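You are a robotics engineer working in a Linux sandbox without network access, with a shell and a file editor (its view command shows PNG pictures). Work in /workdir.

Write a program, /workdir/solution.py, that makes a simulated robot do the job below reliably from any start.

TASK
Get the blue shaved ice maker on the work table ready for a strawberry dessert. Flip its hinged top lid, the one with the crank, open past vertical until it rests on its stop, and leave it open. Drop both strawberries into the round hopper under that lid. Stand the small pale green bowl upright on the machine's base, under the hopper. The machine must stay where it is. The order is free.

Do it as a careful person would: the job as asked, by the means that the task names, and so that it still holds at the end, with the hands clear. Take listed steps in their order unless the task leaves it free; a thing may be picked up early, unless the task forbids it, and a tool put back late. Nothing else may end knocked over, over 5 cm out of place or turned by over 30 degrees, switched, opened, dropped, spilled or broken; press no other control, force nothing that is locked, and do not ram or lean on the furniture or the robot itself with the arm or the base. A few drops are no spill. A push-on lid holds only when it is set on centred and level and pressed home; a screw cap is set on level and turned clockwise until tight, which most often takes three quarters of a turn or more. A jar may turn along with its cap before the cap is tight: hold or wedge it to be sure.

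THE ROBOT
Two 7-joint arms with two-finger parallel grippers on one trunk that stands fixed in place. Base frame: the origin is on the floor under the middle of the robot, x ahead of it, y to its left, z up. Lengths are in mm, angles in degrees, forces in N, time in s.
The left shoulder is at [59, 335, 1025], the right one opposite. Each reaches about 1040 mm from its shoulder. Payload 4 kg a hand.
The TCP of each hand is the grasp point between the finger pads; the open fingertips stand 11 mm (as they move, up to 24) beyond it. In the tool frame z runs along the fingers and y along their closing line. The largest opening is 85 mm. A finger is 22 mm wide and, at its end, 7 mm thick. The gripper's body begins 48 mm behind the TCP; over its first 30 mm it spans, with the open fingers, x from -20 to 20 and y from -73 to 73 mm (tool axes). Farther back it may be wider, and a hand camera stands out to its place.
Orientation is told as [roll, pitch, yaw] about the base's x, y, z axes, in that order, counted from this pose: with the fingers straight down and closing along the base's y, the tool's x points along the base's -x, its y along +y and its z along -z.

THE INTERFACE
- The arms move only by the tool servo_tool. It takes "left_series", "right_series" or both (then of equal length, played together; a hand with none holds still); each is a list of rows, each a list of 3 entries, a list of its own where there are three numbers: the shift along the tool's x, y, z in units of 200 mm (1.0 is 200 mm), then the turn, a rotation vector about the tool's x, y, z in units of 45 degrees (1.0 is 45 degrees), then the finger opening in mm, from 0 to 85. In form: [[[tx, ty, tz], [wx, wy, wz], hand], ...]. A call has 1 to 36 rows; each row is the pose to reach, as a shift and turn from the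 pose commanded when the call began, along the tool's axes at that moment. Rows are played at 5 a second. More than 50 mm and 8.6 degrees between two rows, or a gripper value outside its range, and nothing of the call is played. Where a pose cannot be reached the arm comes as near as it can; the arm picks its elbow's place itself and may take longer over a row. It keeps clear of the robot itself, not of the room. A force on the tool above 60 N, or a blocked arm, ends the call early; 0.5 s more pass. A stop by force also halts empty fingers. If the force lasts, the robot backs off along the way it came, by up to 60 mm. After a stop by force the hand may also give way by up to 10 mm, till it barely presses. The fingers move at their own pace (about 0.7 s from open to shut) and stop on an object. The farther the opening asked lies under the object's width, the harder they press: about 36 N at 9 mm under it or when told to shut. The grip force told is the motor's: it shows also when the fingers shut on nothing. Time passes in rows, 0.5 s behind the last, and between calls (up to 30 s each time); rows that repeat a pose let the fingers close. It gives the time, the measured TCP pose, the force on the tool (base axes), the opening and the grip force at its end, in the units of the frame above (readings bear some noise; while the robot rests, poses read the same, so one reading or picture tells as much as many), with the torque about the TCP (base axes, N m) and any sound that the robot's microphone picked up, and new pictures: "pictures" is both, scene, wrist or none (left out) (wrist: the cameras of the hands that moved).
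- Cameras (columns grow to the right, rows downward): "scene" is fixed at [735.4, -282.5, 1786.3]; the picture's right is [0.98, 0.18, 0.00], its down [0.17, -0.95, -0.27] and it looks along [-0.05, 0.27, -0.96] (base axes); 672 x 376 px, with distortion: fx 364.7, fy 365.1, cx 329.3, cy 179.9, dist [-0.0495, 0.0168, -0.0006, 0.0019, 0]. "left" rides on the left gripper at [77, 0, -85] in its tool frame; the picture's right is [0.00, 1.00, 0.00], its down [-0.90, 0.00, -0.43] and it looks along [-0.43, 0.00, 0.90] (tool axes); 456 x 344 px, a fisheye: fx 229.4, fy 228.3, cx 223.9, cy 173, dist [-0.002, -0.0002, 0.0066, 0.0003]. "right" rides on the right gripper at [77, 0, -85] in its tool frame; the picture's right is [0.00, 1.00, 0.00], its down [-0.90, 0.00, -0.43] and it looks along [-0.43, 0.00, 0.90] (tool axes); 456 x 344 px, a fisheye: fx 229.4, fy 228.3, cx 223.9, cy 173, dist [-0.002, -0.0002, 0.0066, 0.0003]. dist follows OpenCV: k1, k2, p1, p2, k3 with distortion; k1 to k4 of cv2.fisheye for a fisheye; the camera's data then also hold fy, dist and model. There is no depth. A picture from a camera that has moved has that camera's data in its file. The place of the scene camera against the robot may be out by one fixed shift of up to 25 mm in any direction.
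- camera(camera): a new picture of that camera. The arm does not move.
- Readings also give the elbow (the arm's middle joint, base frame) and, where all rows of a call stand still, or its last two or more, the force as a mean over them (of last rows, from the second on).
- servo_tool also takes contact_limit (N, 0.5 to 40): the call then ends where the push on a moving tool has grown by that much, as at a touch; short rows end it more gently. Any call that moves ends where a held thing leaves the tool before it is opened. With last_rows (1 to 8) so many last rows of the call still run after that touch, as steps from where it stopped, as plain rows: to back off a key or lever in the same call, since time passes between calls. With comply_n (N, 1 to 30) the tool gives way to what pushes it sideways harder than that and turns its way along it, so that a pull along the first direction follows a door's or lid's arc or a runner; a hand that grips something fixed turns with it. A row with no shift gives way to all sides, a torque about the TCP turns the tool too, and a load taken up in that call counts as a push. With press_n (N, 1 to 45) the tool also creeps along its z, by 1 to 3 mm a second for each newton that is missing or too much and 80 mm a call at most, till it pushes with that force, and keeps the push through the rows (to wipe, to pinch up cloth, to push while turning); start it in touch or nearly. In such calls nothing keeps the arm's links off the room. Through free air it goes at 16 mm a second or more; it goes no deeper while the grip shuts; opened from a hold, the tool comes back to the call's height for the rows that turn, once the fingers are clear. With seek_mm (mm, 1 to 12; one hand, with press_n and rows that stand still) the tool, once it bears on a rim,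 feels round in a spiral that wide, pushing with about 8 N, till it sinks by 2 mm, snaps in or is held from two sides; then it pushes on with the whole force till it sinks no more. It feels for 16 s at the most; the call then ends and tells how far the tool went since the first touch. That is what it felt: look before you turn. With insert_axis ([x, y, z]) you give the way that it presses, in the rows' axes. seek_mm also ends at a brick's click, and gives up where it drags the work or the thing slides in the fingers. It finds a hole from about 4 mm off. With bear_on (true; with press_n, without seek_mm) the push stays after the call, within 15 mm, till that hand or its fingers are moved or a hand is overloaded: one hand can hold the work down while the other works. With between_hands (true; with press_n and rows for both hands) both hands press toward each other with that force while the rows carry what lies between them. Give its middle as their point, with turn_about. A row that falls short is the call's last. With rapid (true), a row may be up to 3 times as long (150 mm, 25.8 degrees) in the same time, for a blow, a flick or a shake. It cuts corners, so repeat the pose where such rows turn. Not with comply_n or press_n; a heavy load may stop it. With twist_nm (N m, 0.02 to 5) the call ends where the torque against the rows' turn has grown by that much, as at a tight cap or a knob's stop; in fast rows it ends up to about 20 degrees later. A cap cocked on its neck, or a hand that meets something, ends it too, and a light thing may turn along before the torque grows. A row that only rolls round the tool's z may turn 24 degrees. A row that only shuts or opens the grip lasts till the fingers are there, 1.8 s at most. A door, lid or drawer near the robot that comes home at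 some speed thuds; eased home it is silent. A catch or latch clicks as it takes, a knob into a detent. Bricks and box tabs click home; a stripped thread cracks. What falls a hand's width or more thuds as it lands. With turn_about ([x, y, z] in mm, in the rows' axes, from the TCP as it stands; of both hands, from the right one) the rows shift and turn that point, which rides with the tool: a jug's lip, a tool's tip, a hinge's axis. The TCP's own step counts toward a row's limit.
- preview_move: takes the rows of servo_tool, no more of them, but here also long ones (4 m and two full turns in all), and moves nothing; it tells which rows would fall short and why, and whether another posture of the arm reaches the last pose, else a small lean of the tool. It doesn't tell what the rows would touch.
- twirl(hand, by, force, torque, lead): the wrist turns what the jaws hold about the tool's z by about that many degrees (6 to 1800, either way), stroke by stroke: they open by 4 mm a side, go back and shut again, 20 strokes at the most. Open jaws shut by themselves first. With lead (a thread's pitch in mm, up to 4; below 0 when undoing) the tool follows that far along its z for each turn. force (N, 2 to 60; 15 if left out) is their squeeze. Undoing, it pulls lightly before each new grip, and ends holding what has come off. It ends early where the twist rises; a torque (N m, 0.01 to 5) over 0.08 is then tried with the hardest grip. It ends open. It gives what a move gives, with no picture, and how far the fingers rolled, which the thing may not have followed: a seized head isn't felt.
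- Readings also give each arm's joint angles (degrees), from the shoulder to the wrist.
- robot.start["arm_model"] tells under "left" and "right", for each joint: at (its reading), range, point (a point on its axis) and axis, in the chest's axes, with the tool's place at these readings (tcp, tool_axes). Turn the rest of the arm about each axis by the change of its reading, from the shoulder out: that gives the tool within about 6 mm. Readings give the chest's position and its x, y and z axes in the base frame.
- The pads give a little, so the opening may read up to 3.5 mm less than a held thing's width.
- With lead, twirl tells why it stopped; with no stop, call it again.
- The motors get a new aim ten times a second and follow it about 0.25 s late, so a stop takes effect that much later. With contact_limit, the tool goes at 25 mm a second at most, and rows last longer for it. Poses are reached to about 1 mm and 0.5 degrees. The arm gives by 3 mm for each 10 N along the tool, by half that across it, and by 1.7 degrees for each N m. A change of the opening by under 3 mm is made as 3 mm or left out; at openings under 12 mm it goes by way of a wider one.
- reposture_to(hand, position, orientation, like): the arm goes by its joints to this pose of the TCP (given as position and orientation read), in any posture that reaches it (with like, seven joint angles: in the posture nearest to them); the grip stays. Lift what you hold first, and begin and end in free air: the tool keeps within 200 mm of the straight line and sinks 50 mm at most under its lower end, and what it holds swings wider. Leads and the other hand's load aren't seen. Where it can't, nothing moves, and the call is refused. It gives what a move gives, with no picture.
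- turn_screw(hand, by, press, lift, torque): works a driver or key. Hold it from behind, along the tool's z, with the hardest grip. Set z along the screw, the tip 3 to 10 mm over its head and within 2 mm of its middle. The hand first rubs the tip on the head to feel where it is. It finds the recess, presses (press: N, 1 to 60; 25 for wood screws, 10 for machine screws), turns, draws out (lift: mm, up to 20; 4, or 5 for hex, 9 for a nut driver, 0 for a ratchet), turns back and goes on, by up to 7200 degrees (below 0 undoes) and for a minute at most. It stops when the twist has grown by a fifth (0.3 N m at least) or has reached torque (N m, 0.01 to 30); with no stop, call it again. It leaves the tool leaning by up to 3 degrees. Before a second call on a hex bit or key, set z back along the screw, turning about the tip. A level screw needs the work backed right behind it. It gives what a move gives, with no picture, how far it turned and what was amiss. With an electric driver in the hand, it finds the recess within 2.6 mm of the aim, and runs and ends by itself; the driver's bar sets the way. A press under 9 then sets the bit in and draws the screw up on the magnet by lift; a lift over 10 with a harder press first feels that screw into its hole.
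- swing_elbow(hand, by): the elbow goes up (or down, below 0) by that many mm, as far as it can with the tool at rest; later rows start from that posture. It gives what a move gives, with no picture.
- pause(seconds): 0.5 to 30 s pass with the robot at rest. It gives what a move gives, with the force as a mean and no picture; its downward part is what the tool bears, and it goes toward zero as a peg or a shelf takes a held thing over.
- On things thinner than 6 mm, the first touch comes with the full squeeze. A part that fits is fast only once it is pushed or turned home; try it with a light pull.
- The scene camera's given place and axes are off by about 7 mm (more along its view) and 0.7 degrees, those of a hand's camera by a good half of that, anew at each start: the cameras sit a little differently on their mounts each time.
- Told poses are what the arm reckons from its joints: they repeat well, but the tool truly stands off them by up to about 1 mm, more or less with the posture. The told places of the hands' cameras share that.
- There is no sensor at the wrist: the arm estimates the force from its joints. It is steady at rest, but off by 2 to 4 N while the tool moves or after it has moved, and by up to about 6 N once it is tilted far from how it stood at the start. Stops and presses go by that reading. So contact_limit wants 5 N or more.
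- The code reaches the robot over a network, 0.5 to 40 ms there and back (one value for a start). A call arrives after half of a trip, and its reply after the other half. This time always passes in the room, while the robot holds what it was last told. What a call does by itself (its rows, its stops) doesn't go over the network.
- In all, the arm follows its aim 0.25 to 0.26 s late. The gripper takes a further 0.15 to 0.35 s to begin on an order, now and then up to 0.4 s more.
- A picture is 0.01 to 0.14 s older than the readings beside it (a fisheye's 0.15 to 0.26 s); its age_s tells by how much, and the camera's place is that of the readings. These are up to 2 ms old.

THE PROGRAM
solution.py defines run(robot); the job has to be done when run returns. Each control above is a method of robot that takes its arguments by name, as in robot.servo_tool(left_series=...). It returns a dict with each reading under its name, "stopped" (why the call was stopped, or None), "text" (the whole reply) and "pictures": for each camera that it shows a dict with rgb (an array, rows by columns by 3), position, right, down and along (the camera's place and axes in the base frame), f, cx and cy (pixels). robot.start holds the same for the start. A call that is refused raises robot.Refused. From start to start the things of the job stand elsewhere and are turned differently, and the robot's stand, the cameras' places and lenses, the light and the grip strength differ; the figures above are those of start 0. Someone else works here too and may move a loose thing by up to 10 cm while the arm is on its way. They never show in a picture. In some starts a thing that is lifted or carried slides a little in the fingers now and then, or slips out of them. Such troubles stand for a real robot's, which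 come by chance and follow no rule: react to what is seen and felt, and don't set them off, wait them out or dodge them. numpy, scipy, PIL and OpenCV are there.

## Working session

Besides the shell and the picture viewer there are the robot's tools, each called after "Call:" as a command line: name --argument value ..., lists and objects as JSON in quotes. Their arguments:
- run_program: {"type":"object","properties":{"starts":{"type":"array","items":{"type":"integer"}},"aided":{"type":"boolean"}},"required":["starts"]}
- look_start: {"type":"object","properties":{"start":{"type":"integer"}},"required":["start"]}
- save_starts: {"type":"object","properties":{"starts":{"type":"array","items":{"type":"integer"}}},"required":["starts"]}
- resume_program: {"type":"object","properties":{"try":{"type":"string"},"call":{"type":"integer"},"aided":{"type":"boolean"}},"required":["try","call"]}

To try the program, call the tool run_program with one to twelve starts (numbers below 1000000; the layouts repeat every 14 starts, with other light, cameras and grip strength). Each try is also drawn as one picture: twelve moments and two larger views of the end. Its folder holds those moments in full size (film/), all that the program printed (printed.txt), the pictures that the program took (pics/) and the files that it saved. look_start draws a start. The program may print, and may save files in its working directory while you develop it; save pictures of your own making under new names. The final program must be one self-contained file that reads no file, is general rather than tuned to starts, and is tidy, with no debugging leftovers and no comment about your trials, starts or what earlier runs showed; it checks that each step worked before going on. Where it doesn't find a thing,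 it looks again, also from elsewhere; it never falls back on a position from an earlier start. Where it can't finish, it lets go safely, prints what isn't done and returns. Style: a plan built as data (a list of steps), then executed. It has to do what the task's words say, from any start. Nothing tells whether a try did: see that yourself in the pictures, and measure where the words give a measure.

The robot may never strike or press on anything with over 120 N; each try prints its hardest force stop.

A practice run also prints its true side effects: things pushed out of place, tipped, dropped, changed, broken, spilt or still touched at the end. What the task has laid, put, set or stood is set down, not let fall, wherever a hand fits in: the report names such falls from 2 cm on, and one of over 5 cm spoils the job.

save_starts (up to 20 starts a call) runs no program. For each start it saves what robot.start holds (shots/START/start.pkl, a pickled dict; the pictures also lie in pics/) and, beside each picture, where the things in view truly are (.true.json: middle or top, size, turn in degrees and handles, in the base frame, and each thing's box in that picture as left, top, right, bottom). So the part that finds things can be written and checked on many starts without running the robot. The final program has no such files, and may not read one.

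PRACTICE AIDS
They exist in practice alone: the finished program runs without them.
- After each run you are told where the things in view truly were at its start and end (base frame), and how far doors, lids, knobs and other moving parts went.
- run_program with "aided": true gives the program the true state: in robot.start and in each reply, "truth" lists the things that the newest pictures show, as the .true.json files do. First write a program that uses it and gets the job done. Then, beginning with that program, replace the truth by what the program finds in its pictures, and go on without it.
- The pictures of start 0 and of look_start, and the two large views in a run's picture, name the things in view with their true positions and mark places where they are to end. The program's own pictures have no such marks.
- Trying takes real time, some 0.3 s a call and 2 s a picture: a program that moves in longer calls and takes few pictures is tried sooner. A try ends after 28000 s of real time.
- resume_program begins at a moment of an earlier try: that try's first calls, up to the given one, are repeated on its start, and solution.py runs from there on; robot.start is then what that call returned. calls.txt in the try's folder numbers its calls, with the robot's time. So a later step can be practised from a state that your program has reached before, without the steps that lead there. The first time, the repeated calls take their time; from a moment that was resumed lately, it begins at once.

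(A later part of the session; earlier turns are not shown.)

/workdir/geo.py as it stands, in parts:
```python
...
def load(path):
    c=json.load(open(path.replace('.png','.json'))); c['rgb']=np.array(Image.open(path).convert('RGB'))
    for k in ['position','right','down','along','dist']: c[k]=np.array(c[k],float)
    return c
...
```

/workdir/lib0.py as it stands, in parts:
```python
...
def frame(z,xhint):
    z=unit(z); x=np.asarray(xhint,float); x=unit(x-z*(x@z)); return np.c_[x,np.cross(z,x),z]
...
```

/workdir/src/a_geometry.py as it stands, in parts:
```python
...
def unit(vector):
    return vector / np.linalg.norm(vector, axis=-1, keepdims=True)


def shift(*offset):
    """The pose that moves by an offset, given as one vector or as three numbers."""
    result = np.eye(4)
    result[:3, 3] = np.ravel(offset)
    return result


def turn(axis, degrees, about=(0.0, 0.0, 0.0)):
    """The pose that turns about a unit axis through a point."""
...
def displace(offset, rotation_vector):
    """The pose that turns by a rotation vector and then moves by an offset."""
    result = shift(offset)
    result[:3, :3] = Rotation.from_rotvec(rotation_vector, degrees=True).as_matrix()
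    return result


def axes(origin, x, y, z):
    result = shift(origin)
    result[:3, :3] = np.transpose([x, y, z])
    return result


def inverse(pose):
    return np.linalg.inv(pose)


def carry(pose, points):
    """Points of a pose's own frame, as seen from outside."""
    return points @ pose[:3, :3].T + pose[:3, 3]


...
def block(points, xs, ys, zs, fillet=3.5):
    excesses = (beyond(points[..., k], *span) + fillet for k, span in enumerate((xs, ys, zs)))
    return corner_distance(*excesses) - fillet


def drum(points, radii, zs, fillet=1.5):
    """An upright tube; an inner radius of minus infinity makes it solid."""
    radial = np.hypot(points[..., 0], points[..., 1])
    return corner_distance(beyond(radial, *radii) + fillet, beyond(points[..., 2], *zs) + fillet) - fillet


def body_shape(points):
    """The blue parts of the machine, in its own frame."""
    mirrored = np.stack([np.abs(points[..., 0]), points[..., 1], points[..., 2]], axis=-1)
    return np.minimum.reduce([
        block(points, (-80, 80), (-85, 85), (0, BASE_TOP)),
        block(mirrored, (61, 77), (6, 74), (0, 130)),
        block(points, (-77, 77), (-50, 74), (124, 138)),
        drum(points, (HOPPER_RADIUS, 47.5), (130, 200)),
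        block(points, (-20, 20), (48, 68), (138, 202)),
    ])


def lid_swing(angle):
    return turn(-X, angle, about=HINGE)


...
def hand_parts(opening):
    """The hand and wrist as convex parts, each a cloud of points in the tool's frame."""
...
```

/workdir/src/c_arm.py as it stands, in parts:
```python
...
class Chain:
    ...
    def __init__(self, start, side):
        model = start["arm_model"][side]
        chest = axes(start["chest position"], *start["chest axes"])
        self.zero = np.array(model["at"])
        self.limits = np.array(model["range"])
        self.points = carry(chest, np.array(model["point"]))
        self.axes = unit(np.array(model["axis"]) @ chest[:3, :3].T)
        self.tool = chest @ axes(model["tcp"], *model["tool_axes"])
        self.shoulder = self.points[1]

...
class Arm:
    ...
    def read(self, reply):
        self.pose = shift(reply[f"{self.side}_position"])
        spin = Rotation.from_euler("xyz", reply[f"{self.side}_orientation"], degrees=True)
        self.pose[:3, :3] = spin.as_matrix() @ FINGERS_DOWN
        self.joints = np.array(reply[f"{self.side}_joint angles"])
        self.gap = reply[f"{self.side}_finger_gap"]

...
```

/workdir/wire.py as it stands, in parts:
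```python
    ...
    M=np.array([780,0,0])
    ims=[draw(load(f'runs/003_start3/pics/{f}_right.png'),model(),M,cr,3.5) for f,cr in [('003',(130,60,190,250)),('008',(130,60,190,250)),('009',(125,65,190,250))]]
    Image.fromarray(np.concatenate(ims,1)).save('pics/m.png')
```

```bash
cd /workdir/src; cat > b_vision.py <<'E'
# ---------------------------------------------------------------- pictures

CAMERA_ON_TOOL = shift(77, 0, -85) @ turn(Y, -25.5) @ turn(Z, 90)

Outline = namedtuple("Outline", "shape centre radius eye rays pixel")
Fit = namedtuple("Fit", "values support share")


def camera_pose(eye, target, up):
    """The tool pose that puts the hand's camera at eye, looking at target."""
    along = unit(np.subtract(target, eye, dtype=float))
    right = unit(np.cross(along, up))
    return axes(eye, right, np.cross(along, right), along) @ inverse(CAMERA_ON_TOOL)


class View:
    """A picture with its camera model and the colours that matter for the job."""

    def __init__(self, picture, mount=np.eye(4), hand=()):
        self.pose = axes(*(picture[key] for key in ("position", "right", "down", "along"))) @ mount
        self.eye = self.pose[:3, 3]
        self.focal = np.array([picture["f"], picture["fy"]])
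        self.middle = np.array([picture["cx"], picture["cy"]])
        self.distortion = np.array(picture["dist"], float)
        self.lens = cv2.fisheye if picture["model"] == "fisheye" else cv2
        self.pixel = 1 / picture["f"]
        self.image = cv2.GaussianBlur(np.asarray(picture["rgb"], np.float32), (0, 0), 0.8)
        self.free = self.unobstructed(hand)

        red, green, blue = np.log(self.image + 4).transpose(2, 0, 1)
        cold, verdant, light = blue - red, green - (red + blue) / 2, self.image.max(axis=2)
        colours = {
            "blue": (cold > 0.4) & (verdant > 0.1) & (light > 35),
            "green": (cold > -0.14) & (cold < 0.33) & (verdant > 0.075) & (light > 45),
            "white": (np.abs(cold) < 0.3) & (np.abs(verdant) < 0.07) & (light > 110),
            "red": (red - np.maximum(green, blue) > 0.55) & (green - blue < 0.35) & (light > 35),
        }
        self.colours = {name: ndimage.binary_opening(mask, np.ones((3, 3))) for name, mask in colours.items()}

    def unobstructed(self, hand):
        """Where the picture shows the room, and neither the hand nor its own border."""
        free = np.zeros(self.image.shape[:2], np.uint8)
        free[4:-4, 4:-4] = 1
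        if self.lens is cv2.fisheye:
            free &= cv2.circle(np.zeros_like(free), tuple(self.middle.astype(int).tolist()), 245, 1, -1)
        for part in hand:
            ahead = part[unit(part - self.eye) @ self.pose[:3, 2] > 0.3]
            if len(ahead) > 2 and np.linalg.norm(ahead - self.eye, axis=1).min() > 45:
                hull = cv2.convexHull(self.project(ahead).astype(np.int32))
                cv2.fillConvexPoly(free, hull, 0)
                cv2.polylines(free, [hull], True, 0, 9)
        return free > 0

    def project(self, points):
        local = carry(inverse(self.pose), np.reshape(points, (1, -1, 3)))
        flat = self.lens.projectPoints(local, np.zeros(3), np.zeros(3), np.eye(3), self.distortion)[0]
        return flat.reshape(-1, 2) * self.focal + self.middle

    def rays(self, pixels):
        flat = (np.reshape(pixels, (-1, 1, 2)) - self.middle) / self.focal
        flat = self.lens.undistortPoints(flat, np.eye(3), self.distortion).reshape(-1, 2)
        return unit(np.c_[flat, np.ones(len(flat))] @ self.pose[:3, :3].T)

    def on_level(self, pixels, z):
        rays = self.rays(pixels)
        return self.eye + rays * ((z - self.eye[2]) / np.minimum(rays[:, 2:], -1e-3))

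    def shows(self, points):
        """Which points lie in the unobstructed part of the picture."""
        points = np.reshape(points, (-1, 3))
        ahead = (points - self.eye) @ self.pose[:3, 2] > 1
        return ahead & ndimage.map_coordinates(self.free, self.project(points).T[::-1], order=0)

    def blobs(self, colour, smallest):
        """The connected patches of a colour as arrays of pixels, largest first."""
        labels, _ = ndimage.label(self.colours[colour])
        patches = [np.transpose(where[::-1]).astype(float)
                   for where in ndimage.value_indices(labels, ignore_value=0).values()]
        return sorted((patch for patch in patches if len(patch) >= smallest), key=len, reverse=True)

    def outline(self, colour, shape, pose, centre, radius):
        """Rays through the edges of a colour around where a shape is thought to be."""
        mask = self.colours[colour]
        rows, columns = np.nonzero(mask & ~ndimage.binary_erosion(mask) & self.free)
        pixels, rays = np.c_[columns, rows].astype(float), np.empty((0, 3))
        if len(pixels):
            rays, target = self.rays(pixels), carry(pose, np.array(centre, float)) - self.eye
            pixels = pixels[(np.linalg.norm(np.cross(rays, target), axis=1) < radius) & (rays @ target > 0)]
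            pixels = pixels[::len(pixels) // 350 + 1]
        rays = self.rays(self.sharpen(pixels, mask)) if len(pixels) else rays[:0]
        return Outline(shape, np.array(centre, float), radius, self.eye, rays, self.pixel)

    def sharpen(self, pixels, mask):
        """Moves edge pixels across their edge to where the colour changes fastest."""
        def sample(image, where):
            where = where.astype(np.float32)
            return cv2.remap(image, where[..., 0], where[..., 1], cv2.INTER_LINEAR, borderMode=cv2.BORDER_REPLICATE)

        slope = np.dstack(np.gradient(cv2.GaussianBlur(mask.astype(np.float32), (0, 0), 2))[::-1])
        outward = -unit(sample(slope, pixels[None])[0] + 1e-9)
        steps = np.arange(-3.5, 4.1, 0.5)
        profile = sample(self.image, pixels[:, None] + steps[:, None] * outward[:, None])
        change = np.linalg.norm(profile[:, 2:] - profile[:, :-2], axis=2)
        weight = np.maximum(change - 0.7 * change.max(axis=1, keepdims=True), 0) + 1e-9
        return pixels + outward * (weight @ steps[1:-1] / weight.sum(axis=1))[:, None]


def graze(outline, into):
    """How far along each ray of an outline it comes nearest to its shape; 'into' leads to the shape's frame."""
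    eye, rays = carry(into, outline.eye), outline.rays @ into[:3, :3].T
    depths = rays @ (outline.centre - eye)
    for steps in (np.linspace(-1, 1, 41) * outline.radius, np.linspace(-1, 1, 11) * outline.radius / 20):
        tried = depths[:, None] + steps
        depths = depths + steps[outline.shape(eye + tried[..., None] * rays[:, None]).argmin(axis=1)]
    return np.maximum(depths, 20)


def fit_outlines(outlines, frames, spread, start=None, slack=(24, 16, 10, 6, 4, 3, 2, 2, 2)):
    """Finds the values for which the outlines' rays just graze their shapes.

    frames(values) gives for each outline the pose that leads from its rays into its shape's frame.
    The values are expected within spread of zero. Edges farther off than the slack, which narrows
    from round to round and is given in pixels, are ignored. The result also tells how many edge
    points support the fit, and what share of all they are.
    """
    spread = np.array(spread, float)
    values = np.zeros(len(spread)) if start is None else np.array(start, float)
    for width in slack:
        depths = [graze(outline, into) for outline, into in zip(outlines, frames(values))]

        def misses(trial):
            return np.concatenate([
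                outline.shape(carry(into, outline.eye + depth[:, None] * outline.rays)) / (depth * outline.pixel)
                for outline, into, depth in zip(outlines, frames(trial), depths)])

        miss = misses(values)
        jacobian = np.transpose([(misses(values + 0.02 * step) - miss) / 0.02 for step in np.eye(len(values))])
        weighted = jacobian.T * np.maximum(1 - (miss / width) ** 2, 0) ** 2 / (4 + width)
        values = values - np.linalg.solve(weighted @ jacobian + np.diag(spread ** -2),
                                          weighted @ miss + values * spread ** -2)
    support = int((np.abs(miss) < 1.2).sum())
    return Fit(values, support, support / max(len(miss), 1))


E
sed -i 's/drum(points, (HOPPER_RADIUS, 47.5), (130, 200))/drum(points, (-np.inf, 47.5), (130, 200))/' a_geometry.py
cd ..; cat > dev.py <<'E'
import json,glob,numpy as np
from PIL import Image
exec(open('src/a_geometry.py').read()); exec(open('src/b_vision.py').read())
np.set_printoptions(precision=2,suppress=True,linewidth=200)
def pic(path):
    c=json.load(open(path.replace('.png','.json'))); c['rgb']=np.array(Image.open(path).convert('RGB')); return c
def view(path,gap=85,mount=np.eye(4)):
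    c=pic(path)
    if 'scene' in path: return View(c)
    tool=axes(*(c[k] for k in ('position','right','down','along')))@inverse(CAMERA_ON_TOOL)
    return View(c,mount,[carry(tool,p) for p in hand_parts(gap)])
RUNS={'runs/005_start0':(880,-50),'runs/006_start1':(830,-100),'runs/006_start4':(880,-50),'runs/006_start7':(780,0),'runs/006_start10':(880,-100)}
def pics(run,side): return sorted(glob.glob(f'{run}/pics/*_{side}.png'))[1:]
E
cat > fitdims.py <<'E'
from dev import *
from scipy.optimize import least_squares
names=dict(bx=80,by0=-85,by1=85,bf=3.5,px0=61,px1=77,py0=6,py1=74,pf=3.5,dx=77,dy0=-50,dy1=74,dz0=124,dz1=138,df=3.5,hr=47.5,hz=200,kx=20,ky=68,kz=202,lr=47,lz0=202,lz1=218,lf=4,tx=15,ty=-67)
def shapes(v):
    d=type('D',(),dict(zip(names,v)))
    def body(p):
        m=np.stack([np.abs(p[...,0]),p[...,1],p[...,2]],-1)
        return np.minimum.reduce([block(p,(-d.bx,d.bx),(d.by0,d.by1),(0,12),d.bf),block(m,(d.px0,d.px1),(d.py0,d.py1),(0,130),d.pf),block(p,(-d.dx,d.dx),(d.dy0,d.dy1),(d.dz0,d.dz1),d.df),drum(p,(-np.inf,d.hr),(130,d.hz)),block(p,(-d.kx,d.kx),(48,d.ky),(130,d.kz))])
    def lid(p): return np.minimum(drum(p,(-np.inf,d.lr),(d.lz0,d.lz1),d.lf),block(p,(-d.tx,d.tx),(d.ty,-40),(203,211),2))
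    return body,lid
O=[];cams=[]
def add(run,side,fs,xy,lid=0,gap=85):
    M=shift(*xy,710)
    if (run,side) not in cams: cams.append((run,side))
    for f in fs:
        v=view(f,gap)
        for k,(col,c,r) in enumerate((('blue',(0,0,105),170),('white',(0,-8,210),80))):
            F=M@lid_swing(lid) if k else M
            O.append((k,cams.index((run,side)),v.pose,F,v.outline(col,None,F,c,r)))
for run,xy in RUNS.items():
    for side in ('left','right'): add(run,side,pics(run,side)[:3],xy)
    if '10' not in run: add(run,'right',pics(run,'right')[-1:],xy,95)
add('runs/003_start3','right',pics('runs/003_start3','right')[:6],(780,0))
x0=np.r_[list(names.values()),np.zeros(6*len(cams))]; n=len(names); sig=np.r_[[4]*n,[3,3,3,.3,.3,.3]*len(cams)]; x=x0.copy()
def into(x,o): m=x[n+6*o[1]:][:6]; return inverse(o[3])@o[2]@displace(m[:3],m[3:])@inverse(o[2])
for w in (8,5,3,3,2,2,2,2):
    S=shapes(x[:n]); D=[graze(o[4]._replace(shape=S[o[0]]),into(x,o)) for o in O]
    def miss(x):
        S=shapes(x[:n]); return np.concatenate([S[o[0]](carry(into(x,o),o[4].eye+d[:,None]*o[4].rays))/(d*o[4].pixel) for o,d in zip(O,D)])
    m=miss(x); J=np.transpose([(miss(x+.02*e)-m)/.02 for e in np.eye(len(x))]); Wt=J.T*np.maximum(1-(m/w)**2,0)**2/3
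    H=Wt@J+np.diag(sig**-2.); x=x-np.linalg.solve(H,Wt@m+(x-x0)*sig**-2.); print(w,(abs(m)<1.2).mean(),np.std(m[abs(m)<1.2]))
sd=np.sqrt(np.diag(np.linalg.inv(H)))
print({k:(round(float(v),1),round(float(s),1)) for k,v,s in zip(names,x,sd)})
for i,c in enumerate(cams): print(c,x[n+6*i:][:6])
import pickle; pickle.dump({c:x[n+6*i:][:6] for i,c in enumerate(cams)},open('mounts.pkl','wb'))
E
time python3 fitdims.py
```

```text
8 0.2412280701754386 0.6818795395700166
5 0.37265917602996257 0.6222836813567156
3 0.3943425980682042 0.5725039790051127
3 0.3922728168736448 0.5673232493804399
2 0.4386457717327025 0.5313548478223928
2 0.4202641435048295 0.5483894185450535
2 0.43938497930218806 0.5066207099711165
2 0.4532820816085157 0.47145941784199996
{'bx': (80.7, 0.2), 'by0': (-85.3, 0.2), 'by1': (85.5, 0.3), 'bf': (7.6, 0.6), 'px0': (64.9, 0.3), 'px1': (78.5, 0.2), 'py0': (8.1, 1.1), 'py1': (70.8, 0.5), 'pf': (6.1, 1.1), 'dx': (83.6, 1.4), 'dy0': (-55.3, 1.5), 'dy1': (81.3, 1.4), 'dz0': (130.8, 0.2), 'dz1': (131.2, 0.2), 'df': (3.5, 1.9), 'hr': (46.5, 0.1), 'hz': (202.1, 0.2), 'kx': (19.7, 0.2), 'ky': (72.4, 0.2), 'kz': (199.9, 0.2), 'lr': (47.4, 0.1), 'lz0': (201.9, 0.4), 'lz1': (213.9, 0.4), 'lf': (6.0, 0.8), 'tx': (14.7, 0.1), 'ty': (-66.1, 0.1)}
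('runs/005_start0', 'left') [ 0.84  0.73 -3.42 -0.51 -0.41 -0.07]
('runs/005_start0', 'right') [ 0.1  -1.06  1.05  0.14  0.04 -0.01]
('runs/006_start1', 'left') [ 0.81 -0.96  0.01  0.22  0.03  0.26]
('runs/006_start1', 'right') [3.01 1.05 3.39 0.55 0.26 0.  ]
('runs/006_start4', 'left') [-0.24 -0.09 -4.43 -0.34  0.01 -0.45]
('runs/006_start4', 'right') [-1.96 -1.2   0.59 -0.22  0.25  0.38]
('runs/006_start7', 'left') [-4.76 -2.    2.21 -0.33  0.03 -0.53]
('runs/006_start7', 'right') [ 1.61  0.94  5.19 -0.13 -0.19 -0.12]
('runs/006_start10', 'left') [ 3.43  1.55  2.64  0.18 -0.21 -0.29]
('runs/006_start10', 'right') [-1.67  1.16  4.79  0.21  0.09  0.23]
('runs/003_start3', 'right') [-0.09 -2.   -0.62 -0.01  0.06 -0.21]
real	0m14.830s
user	0m13.825s
sys	0m0.411s
```

```bash
cd /workdir; sed -i 's/for w in (8,5,3,3,2,2,2,2):/for it,w in enumerate((10,6,4,3,2.5,2.5,2,2,2,2)):\n    sig[:n]=.01 if it<4 else 3/' fitdims.py; cat >> fitdims.py <<'E'
ims={}
S=shapes(x[:n]); allf=[]
for run,xy in RUNS.items():
    for side in ('left','right'): allf+=pics(run,side)[:3]
    if '10' not in run: allf+=pics(run,'right')[-1:]
for i in (0,2,10,11,12,13):
    f=allf[i]; v=view(f); im=pic(f)['rgb'].copy(); im[~v.free]//=2; im[~v.free]+=40; im=cv2.resize(im,None,fx=2,fy=2,interpolation=cv2.INTER_CUBIC)
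    for o in O[2*i:2*i+2]:
        ol=o[4]._replace(shape=S[o[0]]); d=graze(ol,into(x,o)); m=ol.shape(carry(into(x,o),ol.eye+d[:,None]*ol.rays))/(d*ol.pixel)
        for uv,mm in zip(v.project(ol.eye+ol.rays*100),m):
            cv2.circle(im,tuple(np.round(uv*2+.5).astype(int).tolist()),1,(0,255,0) if abs(mm)<1.2 else (255,0,0) if mm>0 else (255,0,255),-1)
    ims[i]=im[70:620,170:770]
I=list(ims.values()); Image.fromarray(np.concatenate([np.concatenate(I[:3],1),np.concatenate(I[3:],1)])).save('pics/m.png')
E
python3 fitdims.py | head -11
```

```text
10 0.2412280701754386 0.6818795395700166
6 0.3556574019317958 0.6279295246843303
4 0.3801498127340824 0.5973558563642564
3 0.392568499901439 0.5811158356861601
2.5 0.3985314409619555 0.5688381105049769
2.5 0.43770944214468754 0.47935150778291347
2 0.45875221762270846 0.4504931820735892
2 0.4603291937709442 0.4388473565119853
2 0.46175832840528286 0.4372503410886814
2 0.46210329193770944 0.43606859765043243
{'bx': (80.2, 0.2), 'by0': (-84.8, 0.2), 'by1': (85.5, 0.3), 'bf': (6.7, 0.4), 'px0': (62.4, 0.3), 'px1': (78.4, 0.2), 'py0': (0.3, 0.8), 'py1': (70.2, 0.5), 'pf': (4.5, 1.1), 'dx': (78.3, 0.1), 'dy0': (-50.2, 0.2), 'dy1': (75.5, 0.2), 'dz0': (124.9, 0.2), 'dz1': (139.7, 0.3), 'df': (6.3, 0.5), 'hr': (46.9, 0.1), 'hz': (200.2, 0.2), 'kx': (19.8, 0.2), 'ky': (72.3, 0.2), 'kz': (199.9, 0.2), 'lr': (47.4, 0.1), 'lz0': (201.2, 0.3), 'lz1': (218.0, 0.3), 'lf': (7.2, 0.7), 'tx': (14.7, 0.1), 'ty': (-65.9, 0.1)}
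```

View /workdir/pics/m.png

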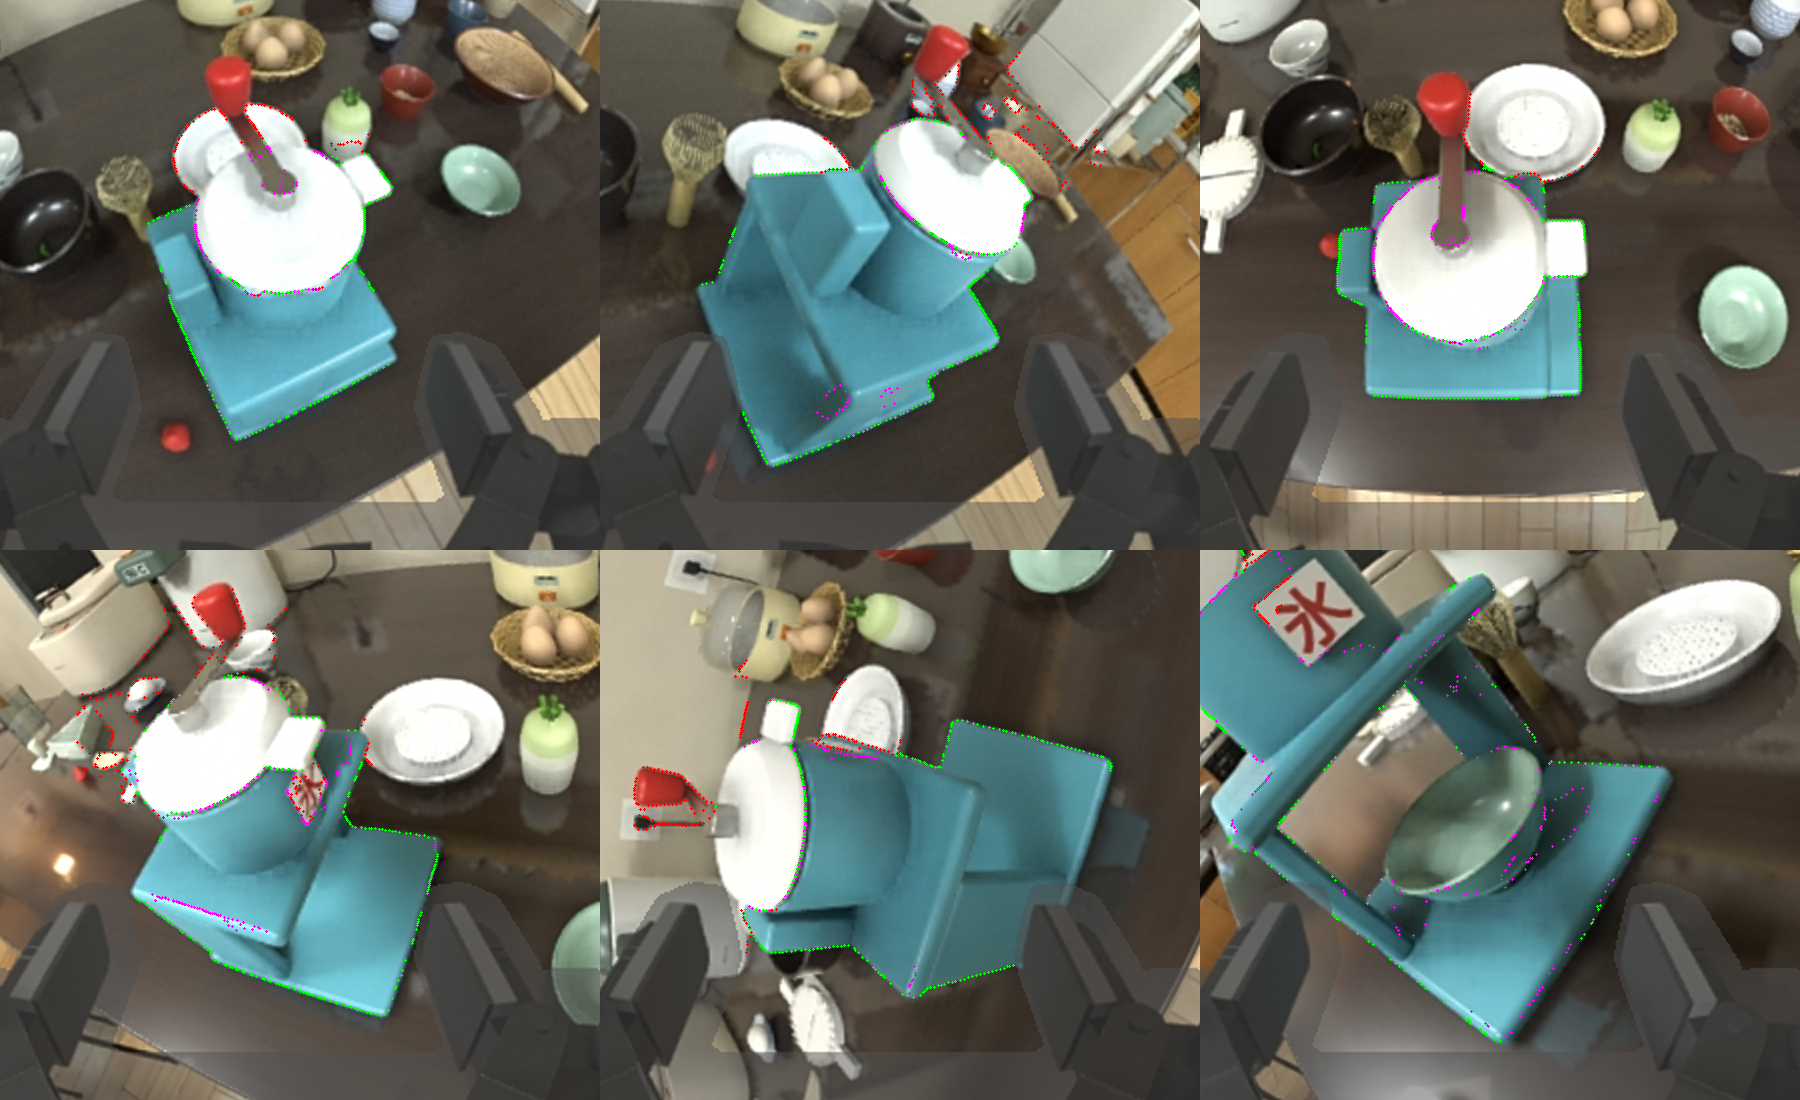

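```bash
cd /workdir; ls -la . src runs; cat src/a_geometry.py
```

```text
.:
total 108
drwxr-xr-x  8 agent agent  4096 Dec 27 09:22 .
drwxr-xr-x 22 root  root   4096 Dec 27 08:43 ..
drwxr-xr-x  2 agent agent  4096 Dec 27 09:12 __pycache__
-rw-r--r--  1 agent agent   795 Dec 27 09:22 dev.py
-rw-r--r--  1 agent agent  1172 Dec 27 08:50 ex1.py
-rw-r--r--  1 agent agent  1867 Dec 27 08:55 ex2.py
-rw-r--r--  1 agent agent  3325 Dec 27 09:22 fitdims.py
-rw-r--r--  1 agent agent  1844 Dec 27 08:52 geo.py
-rw-r--r--  1 agent agent  2465 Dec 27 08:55 kin.py
-rw-r--r--  1 agent agent  2607 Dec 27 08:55 lib0.py
-rw-r--r--  1 agent agent   423 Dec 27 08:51 mont.py
-rw-r--r--  1 agent agent  1154 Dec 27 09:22 mounts.pkl
drwxr-xr-x  2 agent agent  4096 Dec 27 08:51 pics
-rw-r--r--  1 agent agent  1720 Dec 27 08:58 rect.py
drwxr-xr-x 11 agent agent  4096 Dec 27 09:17 runs
-rw-r--r--  1 agent agent  2770 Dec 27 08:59 search.py
drwxr-xr-x 22 agent agent  4096 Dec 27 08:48 shots
-rw-r--r--  1 agent agent 19104 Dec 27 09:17 solution.py
drwxr-xr-x  2 agent agent  4096 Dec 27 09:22 src
drwxr-xr-x  3 agent agent  4096 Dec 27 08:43 start0
-rw-r--r--  1 agent agent  1190 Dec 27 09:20 t.py
-rw-r--r--  1 agent agent   748 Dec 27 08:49 tab.py
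-rw-r--r--  1 agent agent  1268 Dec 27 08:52 wire.py

runs:
total 44
drwxr-xr-x 11 agent agent 4096 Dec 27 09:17 .
drwxr-xr-x  8 agent agent 4096 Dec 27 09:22 ..
drwxr-xr-x  3 agent agent 4096 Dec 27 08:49 002_start1
drwxr-xr-x  4 agent agent 4096 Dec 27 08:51 003_start3
drwxr-xr-x  4 agent agent 4096 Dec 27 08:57 004_start3
drwxr-xr-x  4 agent agent 4096 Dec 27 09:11 005_start0
drwxr-xr-x  4 agent agent 4096 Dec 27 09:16 006_start1
drwxr-xr-x  4 agent agent 4096 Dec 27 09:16 006_start10
drwxr-xr-x  4 agent agent 4096 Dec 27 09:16 006_start4
drwxr-xr-x  4 agent agent 4096 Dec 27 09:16 006_start7
drwxr-xr-x  4 agent agent 4096 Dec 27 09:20 007_start4

src:
total 48
drwxr-xr-x 2 agent agent 4096 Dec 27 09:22 .
drwxr-xr-x 8 agent agent 4096 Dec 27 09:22 ..
-rw-r--r-- 1 agent agent 7503 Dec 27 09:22 a_geometry.py
-rw-r--r-- 1 agent agent 7837 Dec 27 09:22 b_vision.py
-rw-r--r-- 1 agent agent 8291 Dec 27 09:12 c_arm.py
-rw-r--r-- 1 agent agent 3304 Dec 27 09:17 x_res.py
-rw-r--r-- 1 agent agent 5707 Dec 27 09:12 x_world0.py
"""Readies the shaved ice maker: lid open on its stop, both strawberries in the hopper, bowl underneath.

Lengths are in mm and angles in degrees. A pose is a 4 x 4 matrix in the robot's base frame.
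The machine's own frame has its origin on the table under the hopper's axis, with y toward the
hinge, so that its open front and the lid's tab face -y. Things are described by signed distance
functions, which serve both to keep the hands clear and to measure the things by their outlines.
"""
import itertools
from collections import namedtuple

import cv2
import numpy as np
from scipy import ndimage
from scipy.spatial.transform import Rotation

X, Y, Z = np.eye(3)

TABLE_Z = 710.0
BASE_TOP = 12.0
HOPPER_FLOOR = 143.0
HOPPER_RADIUS = 43.0
HINGE = np.array([0.0, 58.0, 204.0])
LID_STOP = 95.0
TAB_UNDERSIDE = 203.0
TAB_THICKNESS = 8.0
BERRY_RADIUS = 13.0
BERRY_WAIST = 11.5
BOWL_RADIUS = 48.5
BOWL_HEIGHT = 42.0
BOWL_FOOT = 20.0
BOWL_FLARE = 26.0


class Trouble(Exception):
    """An attempt at a step cannot go on."""


# ---------------------------------------------------------------- poses

def unit(vector):
    return vector / np.linalg.norm(vector, axis=-1, keepdims=True)


def shift(*offset):
    """The pose that moves by an offset, given as one vector or as three numbers."""
    result = np.eye(4)
    result[:3, 3] = np.ravel(offset)
    return result


def turn(axis, degrees, about=(0.0, 0.0, 0.0)):
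    """The pose that turns about a unit axis through a point."""
    x, y, z = axis
    cross = np.array([[0.0, -z, y], [z, 0.0, -x], [-y, x, 0.0]])
    angle = np.radians(degrees)
    result = np.eye(4)
    result[:3, :3] += np.sin(angle) * cross + (1 - np.cos(angle)) * cross @ cross
    result[:3, 3] = about - result[:3, :3] @ about
    return result


def displace(offset, rotation_vector):
    """The pose that turns by a rotation vector and then moves by an offset."""
    result = shift(offset)
    result[:3, :3] = Rotation.from_rotvec(rotation_vector, degrees=True).as_matrix()
    return result


def axes(origin, x, y, z):
    result = shift(origin)
    result[:3, :3] = np.transpose([x, y, z])
    return result


def inverse(pose):
    return np.linalg.inv(pose)


def carry(pose, points):
    """Points of a pose's own frame, as seen from outside."""
    return points @ pose[:3, :3].T + pose[:3, 3]


def difference(start, goal):
    """The offset and the rotation vector from one pose to another, in the first one's axes."""
    step = inverse(start) @ goal
    return step[:3, 3], Rotation.from_matrix(step[:3, :3]).as_rotvec(degrees=True)


def distance(a, b):
    return np.linalg.norm(a[:3, 3] - b[:3, 3])


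def trace(start, goals, mm, degrees):
    """Poses along straight lines through the goals, at most so far apart."""
    poses = []
    for goal in goals:
        offset, spin = difference(start, goal)
        count = int(max(np.linalg.norm(offset) / mm, np.linalg.norm(spin) / degrees)) + 1
        poses += [start @ displace(offset * k / count, spin * k / count) for k in range(1, count + 1)]
        start = goal
    return poses


def pointing(heading, tilt):
    """A tool that leans from straight down by tilt toward a heading, with its camera on top."""
    return turn(Z, heading) @ turn(Y, -tilt) @ turn(X, 180)


# ---------------------------------------------------------------- shapes

def corner_distance(*excesses):
    """Signed distance to a right-angled solid, from how far a point exceeds it along each axis."""
    outside = np.sqrt(sum(np.maximum(excess, 0) ** 2 for excess in excesses))
    return outside + np.minimum(np.maximum.reduce(excesses), 0)


def beyond(value, low, high):
    return np.maximum(low - value, value - high)


def block(points, xs, ys, zs, fillet=3.5):
    excesses = (beyond(points[..., k], *span) + fillet for k, span in enumerate((xs, ys, zs)))
    return corner_distance(*excesses) - fillet


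def drum(points, radii, zs, fillet=1.5):
    """An upright tube; an inner radius of minus infinity makes it solid."""
    radial = np.hypot(points[..., 0], points[..., 1])
    return corner_distance(beyond(radial, *radii) + fillet, beyond(points[..., 2], *zs) + fillet) - fillet


def body_shape(points):
    """The blue parts of the machine, in its own frame."""
    mirrored = np.stack([np.abs(points[..., 0]), points[..., 1], points[..., 2]], axis=-1)
    return np.minimum.reduce([
        block(points, (-80, 80), (-85, 85), (0, BASE_TOP)),
        block(mirrored, (61, 77), (6, 74), (0, 130)),
        block(points, (-77, 77), (-50, 74), (124, 138)),
        drum(points, (-np.inf, 47.5), (130, 200)),
        block(points, (-20, 20), (48, 68), (138, 202)),
    ])


def lid_swing(angle):
    return turn(-X, angle, about=HINGE)


def lid_shape(points):
    """The white lid and its tab while shut, in the machine's frame."""
    return np.minimum(drum(points, (-np.inf, 47), (202, 218), fillet=4),
                      block(points, (-15, 15), (-67, -40), (TAB_UNDERSIDE, TAB_UNDERSIDE + TAB_THICKNESS), fillet=2))


def crank_shape(points):
    return np.minimum(block(points, (-9, 70), (-9, 9), (216, 234)),
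                      drum(points - (60, 0, 0), (-np.inf, 12), (232, 264)))


def bowl_shape(points):
    """The bowl as if filled to its rim, standing on the origin."""
    radial, height = np.hypot(points[..., 0], points[..., 1]), points[..., 2]
    belly = np.hypot(radial + 2.0, height - 52.0) - 51.0
    return np.minimum(np.maximum(belly, height - BOWL_HEIGHT), drum(points, (-np.inf, BOWL_FOOT), (0, 8)))


def berry_shape(points):
    """The round end of a strawberry, about its middle."""
    return np.linalg.norm(points, axis=-1) - BERRY_RADIUS


def fingertip(opening):
    """How far the fingertips stand beyond the TCP."""
    return np.interp(opening, (0, 28, 55, 85), (24.3, 23.3, 19.7, 11.3))


def hand_parts(opening):
    """The hand and wrist as convex parts, each a cloud of points in the tool's frame."""
    def cloud(*spans):
        ticks = [np.linspace(low, high, int(abs(high - low) / 14) + 2) for low, high in spans]
        return np.stack(np.meshgrid(*ticks), axis=-1).reshape(-1, 3)

    def link(start, end, half_width):
        return np.array([(x, y, z) for y, z in np.linspace(start, end, 6) for x in (-half_width, 0, half_width)])

    tip, face = fingertip(opening), opening / 2
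    knuckle = [np.interp(opening, (0, 28, 85), values) for values in ((62, 66, 74), (-60, -67, -88))]
    heel = (face + 30, tip - 43)
    finger = [np.r_[cloud((-11, 11), (face, face + 7), (tip - 6, tip)),
                    cloud((-11, 11), (face, face + 13), (tip - 44, tip - 6))],
              np.r_[link((face + 13, tip - 39), heel, 15), link(heel, knuckle, 15), link(knuckle, (40, -88), 12),
                    link((face + 2, tip - 46), (12, -55), 19)]]
    around = np.radians(np.arange(0, 360, 30))
    wrist = np.concatenate([np.c_[radius * np.cos(around), radius * np.sin(around), np.full(12, z)]
                            for z, radius in zip(range(-100, -350, -30), [38] * 5 + [47] * 4)])
    return finger + [part * (1, -1, 1) for part in finger] + [
        np.r_[cloud((-20, 20), (-28, 28), (-48, -48)), cloud((-20, 20), (-42, 42), (-72, -100))],
        cloud((-54, -54), (-16, 16), (-80, -118)),
        cloud((66, 100), (-18, 18), (-80, -114)),
        cloud((80, 80), (-48, 48), (-138, -170)),
        wrist,
    ]


def hand_points(*openings):
    return np.unique(np.concatenate([part for opening in openings for part in hand_parts(opening)]), axis=0)
```

```bash
cd /workdir; cat src/b_vision.py
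```

```text
# ---------------------------------------------------------------- pictures

CAMERA_ON_TOOL = shift(77, 0, -85) @ turn(Y, -25.5) @ turn(Z, 90)

Outline = namedtuple("Outline", "shape centre radius eye rays pixel")
Fit = namedtuple("Fit", "values support share")


def camera_pose(eye, target, up):
    """The tool pose that puts the hand's camera at eye, looking at target."""
    along = unit(np.subtract(target, eye, dtype=float))
    right = unit(np.cross(along, up))
    return axes(eye, right, np.cross(along, right), along) @ inverse(CAMERA_ON_TOOL)


class View:
    """A picture with its camera model and the colours that matter for the job."""

    def __init__(self, picture, mount=np.eye(4), hand=()):
        self.pose = axes(*(picture[key] for key in ("position", "right", "down", "along"))) @ mount
        self.eye = self.pose[:3, 3]
        self.focal = np.array([picture["f"], picture["fy"]])
        self.middle = np.array([picture["cx"], picture["cy"]])
        self.distortion = np.array(picture["dist"], float)
        self.lens = cv2.fisheye if picture["model"] == "fisheye" else cv2
        self.pixel = 1 / picture["f"]
        self.image = cv2.GaussianBlur(np.asarray(picture["rgb"], np.float32), (0, 0), 0.8)
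        self.free = self.unobstructed(hand)

        red, green, blue = np.log(self.image + 4).transpose(2, 0, 1)
        cold, verdant, light = blue - red, green - (red + blue) / 2, self.image.max(axis=2)
        colours = {
            "blue": (cold > 0.4) & (verdant > 0.1) & (light > 35),
            "green": (cold > -0.14) & (cold < 0.33) & (verdant > 0.075) & (light > 45),
            "white": (np.abs(cold) < 0.3) & (np.abs(verdant) < 0.07) & (light > 110),
            "red": (red - np.maximum(green, blue) > 0.55) & (green - blue < 0.35) & (light > 35),
        }
        self.colours = {name: ndimage.binary_opening(mask, np.ones((3, 3))) for name, mask in colours.items()}

    def unobstructed(self, hand):
        """Where the picture shows the room, and neither the hand nor its own border."""
        free = np.zeros(self.image.shape[:2], np.uint8)
        free[4:-4, 4:-4] = 1
        if self.lens is cv2.fisheye:
            free &= cv2.circle(np.zeros_like(free), tuple(self.middle.astype(int).tolist()), 245, 1, -1)
        for part in hand:
            ahead = part[unit(part - self.eye) @ self.pose[:3, 2] > 0.3]
            if len(ahead) > 2 and np.linalg.norm(ahead - self.eye, axis=1).min() > 45:
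                hull = cv2.convexHull(self.project(ahead).astype(np.int32))
                cv2.fillConvexPoly(free, hull, 0)
                cv2.polylines(free, [hull], True, 0, 9)
        return free > 0

    def project(self, points):
        local = carry(inverse(self.pose), np.reshape(points, (1, -1, 3)))
        flat = self.lens.projectPoints(local, np.zeros(3), np.zeros(3), np.eye(3), self.distortion)[0]
        return flat.reshape(-1, 2) * self.focal + self.middle

    def rays(self, pixels):
        flat = (np.reshape(pixels, (-1, 1, 2)) - self.middle) / self.focal
        flat = self.lens.undistortPoints(flat, np.eye(3), self.distortion).reshape(-1, 2)
        return unit(np.c_[flat, np.ones(len(flat))] @ self.pose[:3, :3].T)

    def on_level(self, pixels, z):
        rays = self.rays(pixels)
        return self.eye + rays * ((z - self.eye[2]) / np.minimum(rays[:, 2:], -1e-3))

    def shows(self, points):
        """Which points lie in the unobstructed part of the picture."""
        points = np.reshape(points, (-1, 3))
        ahead = (points - self.eye) @ self.pose[:3, 2] > 1
        return ahead & ndimage.map_coordinates(self.free, self.project(points).T[::-1], order=0)

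    def blobs(self, colour, smallest):
        """The connected patches of a colour as arrays of pixels, largest first."""
        labels, _ = ndimage.label(self.colours[colour])
        patches = [np.transpose(where[::-1]).astype(float)
                   for where in ndimage.value_indices(labels, ignore_value=0).values()]
        return sorted((patch for patch in patches if len(patch) >= smallest), key=len, reverse=True)

    def outline(self, colour, shape, pose, centre, radius):
        """Rays through the edges of a colour around where a shape is thought to be."""
        mask = self.colours[colour]
        rows, columns = np.nonzero(mask & ~ndimage.binary_erosion(mask) & self.free)
        pixels, rays = np.c_[columns, rows].astype(float), np.empty((0, 3))
        if len(pixels):
            rays, target = self.rays(pixels), carry(pose, np.array(centre, float)) - self.eye
            pixels = pixels[(np.linalg.norm(np.cross(rays, target), axis=1) < radius) & (rays @ target > 0)]
            pixels = pixels[::len(pixels) // 350 + 1]
        rays = self.rays(self.sharpen(pixels, mask)) if len(pixels) else rays[:0]
        return Outline(shape, np.array(centre, float), radius, self.eye, rays, self.pixel)

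    def sharpen(self, pixels, mask):
        """Moves edge pixels across their edge to where the colour changes fastest."""
        def sample(image, where):
            where = where.astype(np.float32)
            return cv2.remap(image, where[..., 0], where[..., 1], cv2.INTER_LINEAR, borderMode=cv2.BORDER_REPLICATE)

        slope = np.dstack(np.gradient(cv2.GaussianBlur(mask.astype(np.float32), (0, 0), 2))[::-1])
        outward = -unit(sample(slope, pixels[None])[0] + 1e-9)
        steps = np.arange(-3.5, 4.1, 0.5)
        profile = sample(self.image, pixels[:, None] + steps[:, None] * outward[:, None])
        change = np.linalg.norm(profile[:, 2:] - profile[:, :-2], axis=2)
        weight = np.maximum(change - 0.7 * change.max(axis=1, keepdims=True), 0) + 1e-9
        return pixels + outward * (weight @ steps[1:-1] / weight.sum(axis=1))[:, None]


def graze(outline, into):
    """How far along each ray of an outline it comes nearest to its shape; 'into' leads to the shape's frame."""
    eye, rays = carry(into, outline.eye), outline.rays @ into[:3, :3].T
    depths = rays @ (outline.centre - eye)
    for steps in (np.linspace(-1, 1, 41) * outline.radius, np.linspace(-1, 1, 11) * outline.radius / 20):
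        tried = depths[:, None] + steps
        depths = depths + steps[outline.shape(eye + tried[..., None] * rays[:, None]).argmin(axis=1)]
    return np.maximum(depths, 20)


def fit_outlines(outlines, frames, spread, start=None, slack=(24, 16, 10, 6, 4, 3, 2, 2, 2)):
    """Finds the values for which the outlines' rays just graze their shapes.

    frames(values) gives for each outline the pose that leads from its rays into its shape's frame.
    The values are expected within spread of zero. Edges farther off than the slack, which narrows
    from round to round and is given in pixels, are ignored. The result also tells how many edge
    points support the fit, and what share of all they are.
    """
    spread = np.array(spread, float)
    values = np.zeros(len(spread)) if start is None else np.array(start, float)
    for width in slack:
        depths = [graze(outline, into) for outline, into in zip(outlines, frames(values))]

        def misses(trial):
            return np.concatenate([
                outline.shape(carry(into, outline.eye + depth[:, None] * outline.rays)) / (depth * outline.pixel)
                for outline, into, depth in zip(outlines, frames(trial), depths)])

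        miss = misses(values)
        jacobian = np.transpose([(misses(values + 0.02 * step) - miss) / 0.02 for step in np.eye(len(values))])
        weighted = jacobian.T * np.maximum(1 - (miss / width) ** 2, 0) ** 2 / (4 + width)
        values = values - np.linalg.solve(weighted @ jacobian + np.diag(spread ** -2),
                                          weighted @ miss + values * spread ** -2)
    support = int((np.abs(miss) < 1.2).sum())
    return Fit(values, support, support / max(len(miss), 1))
```

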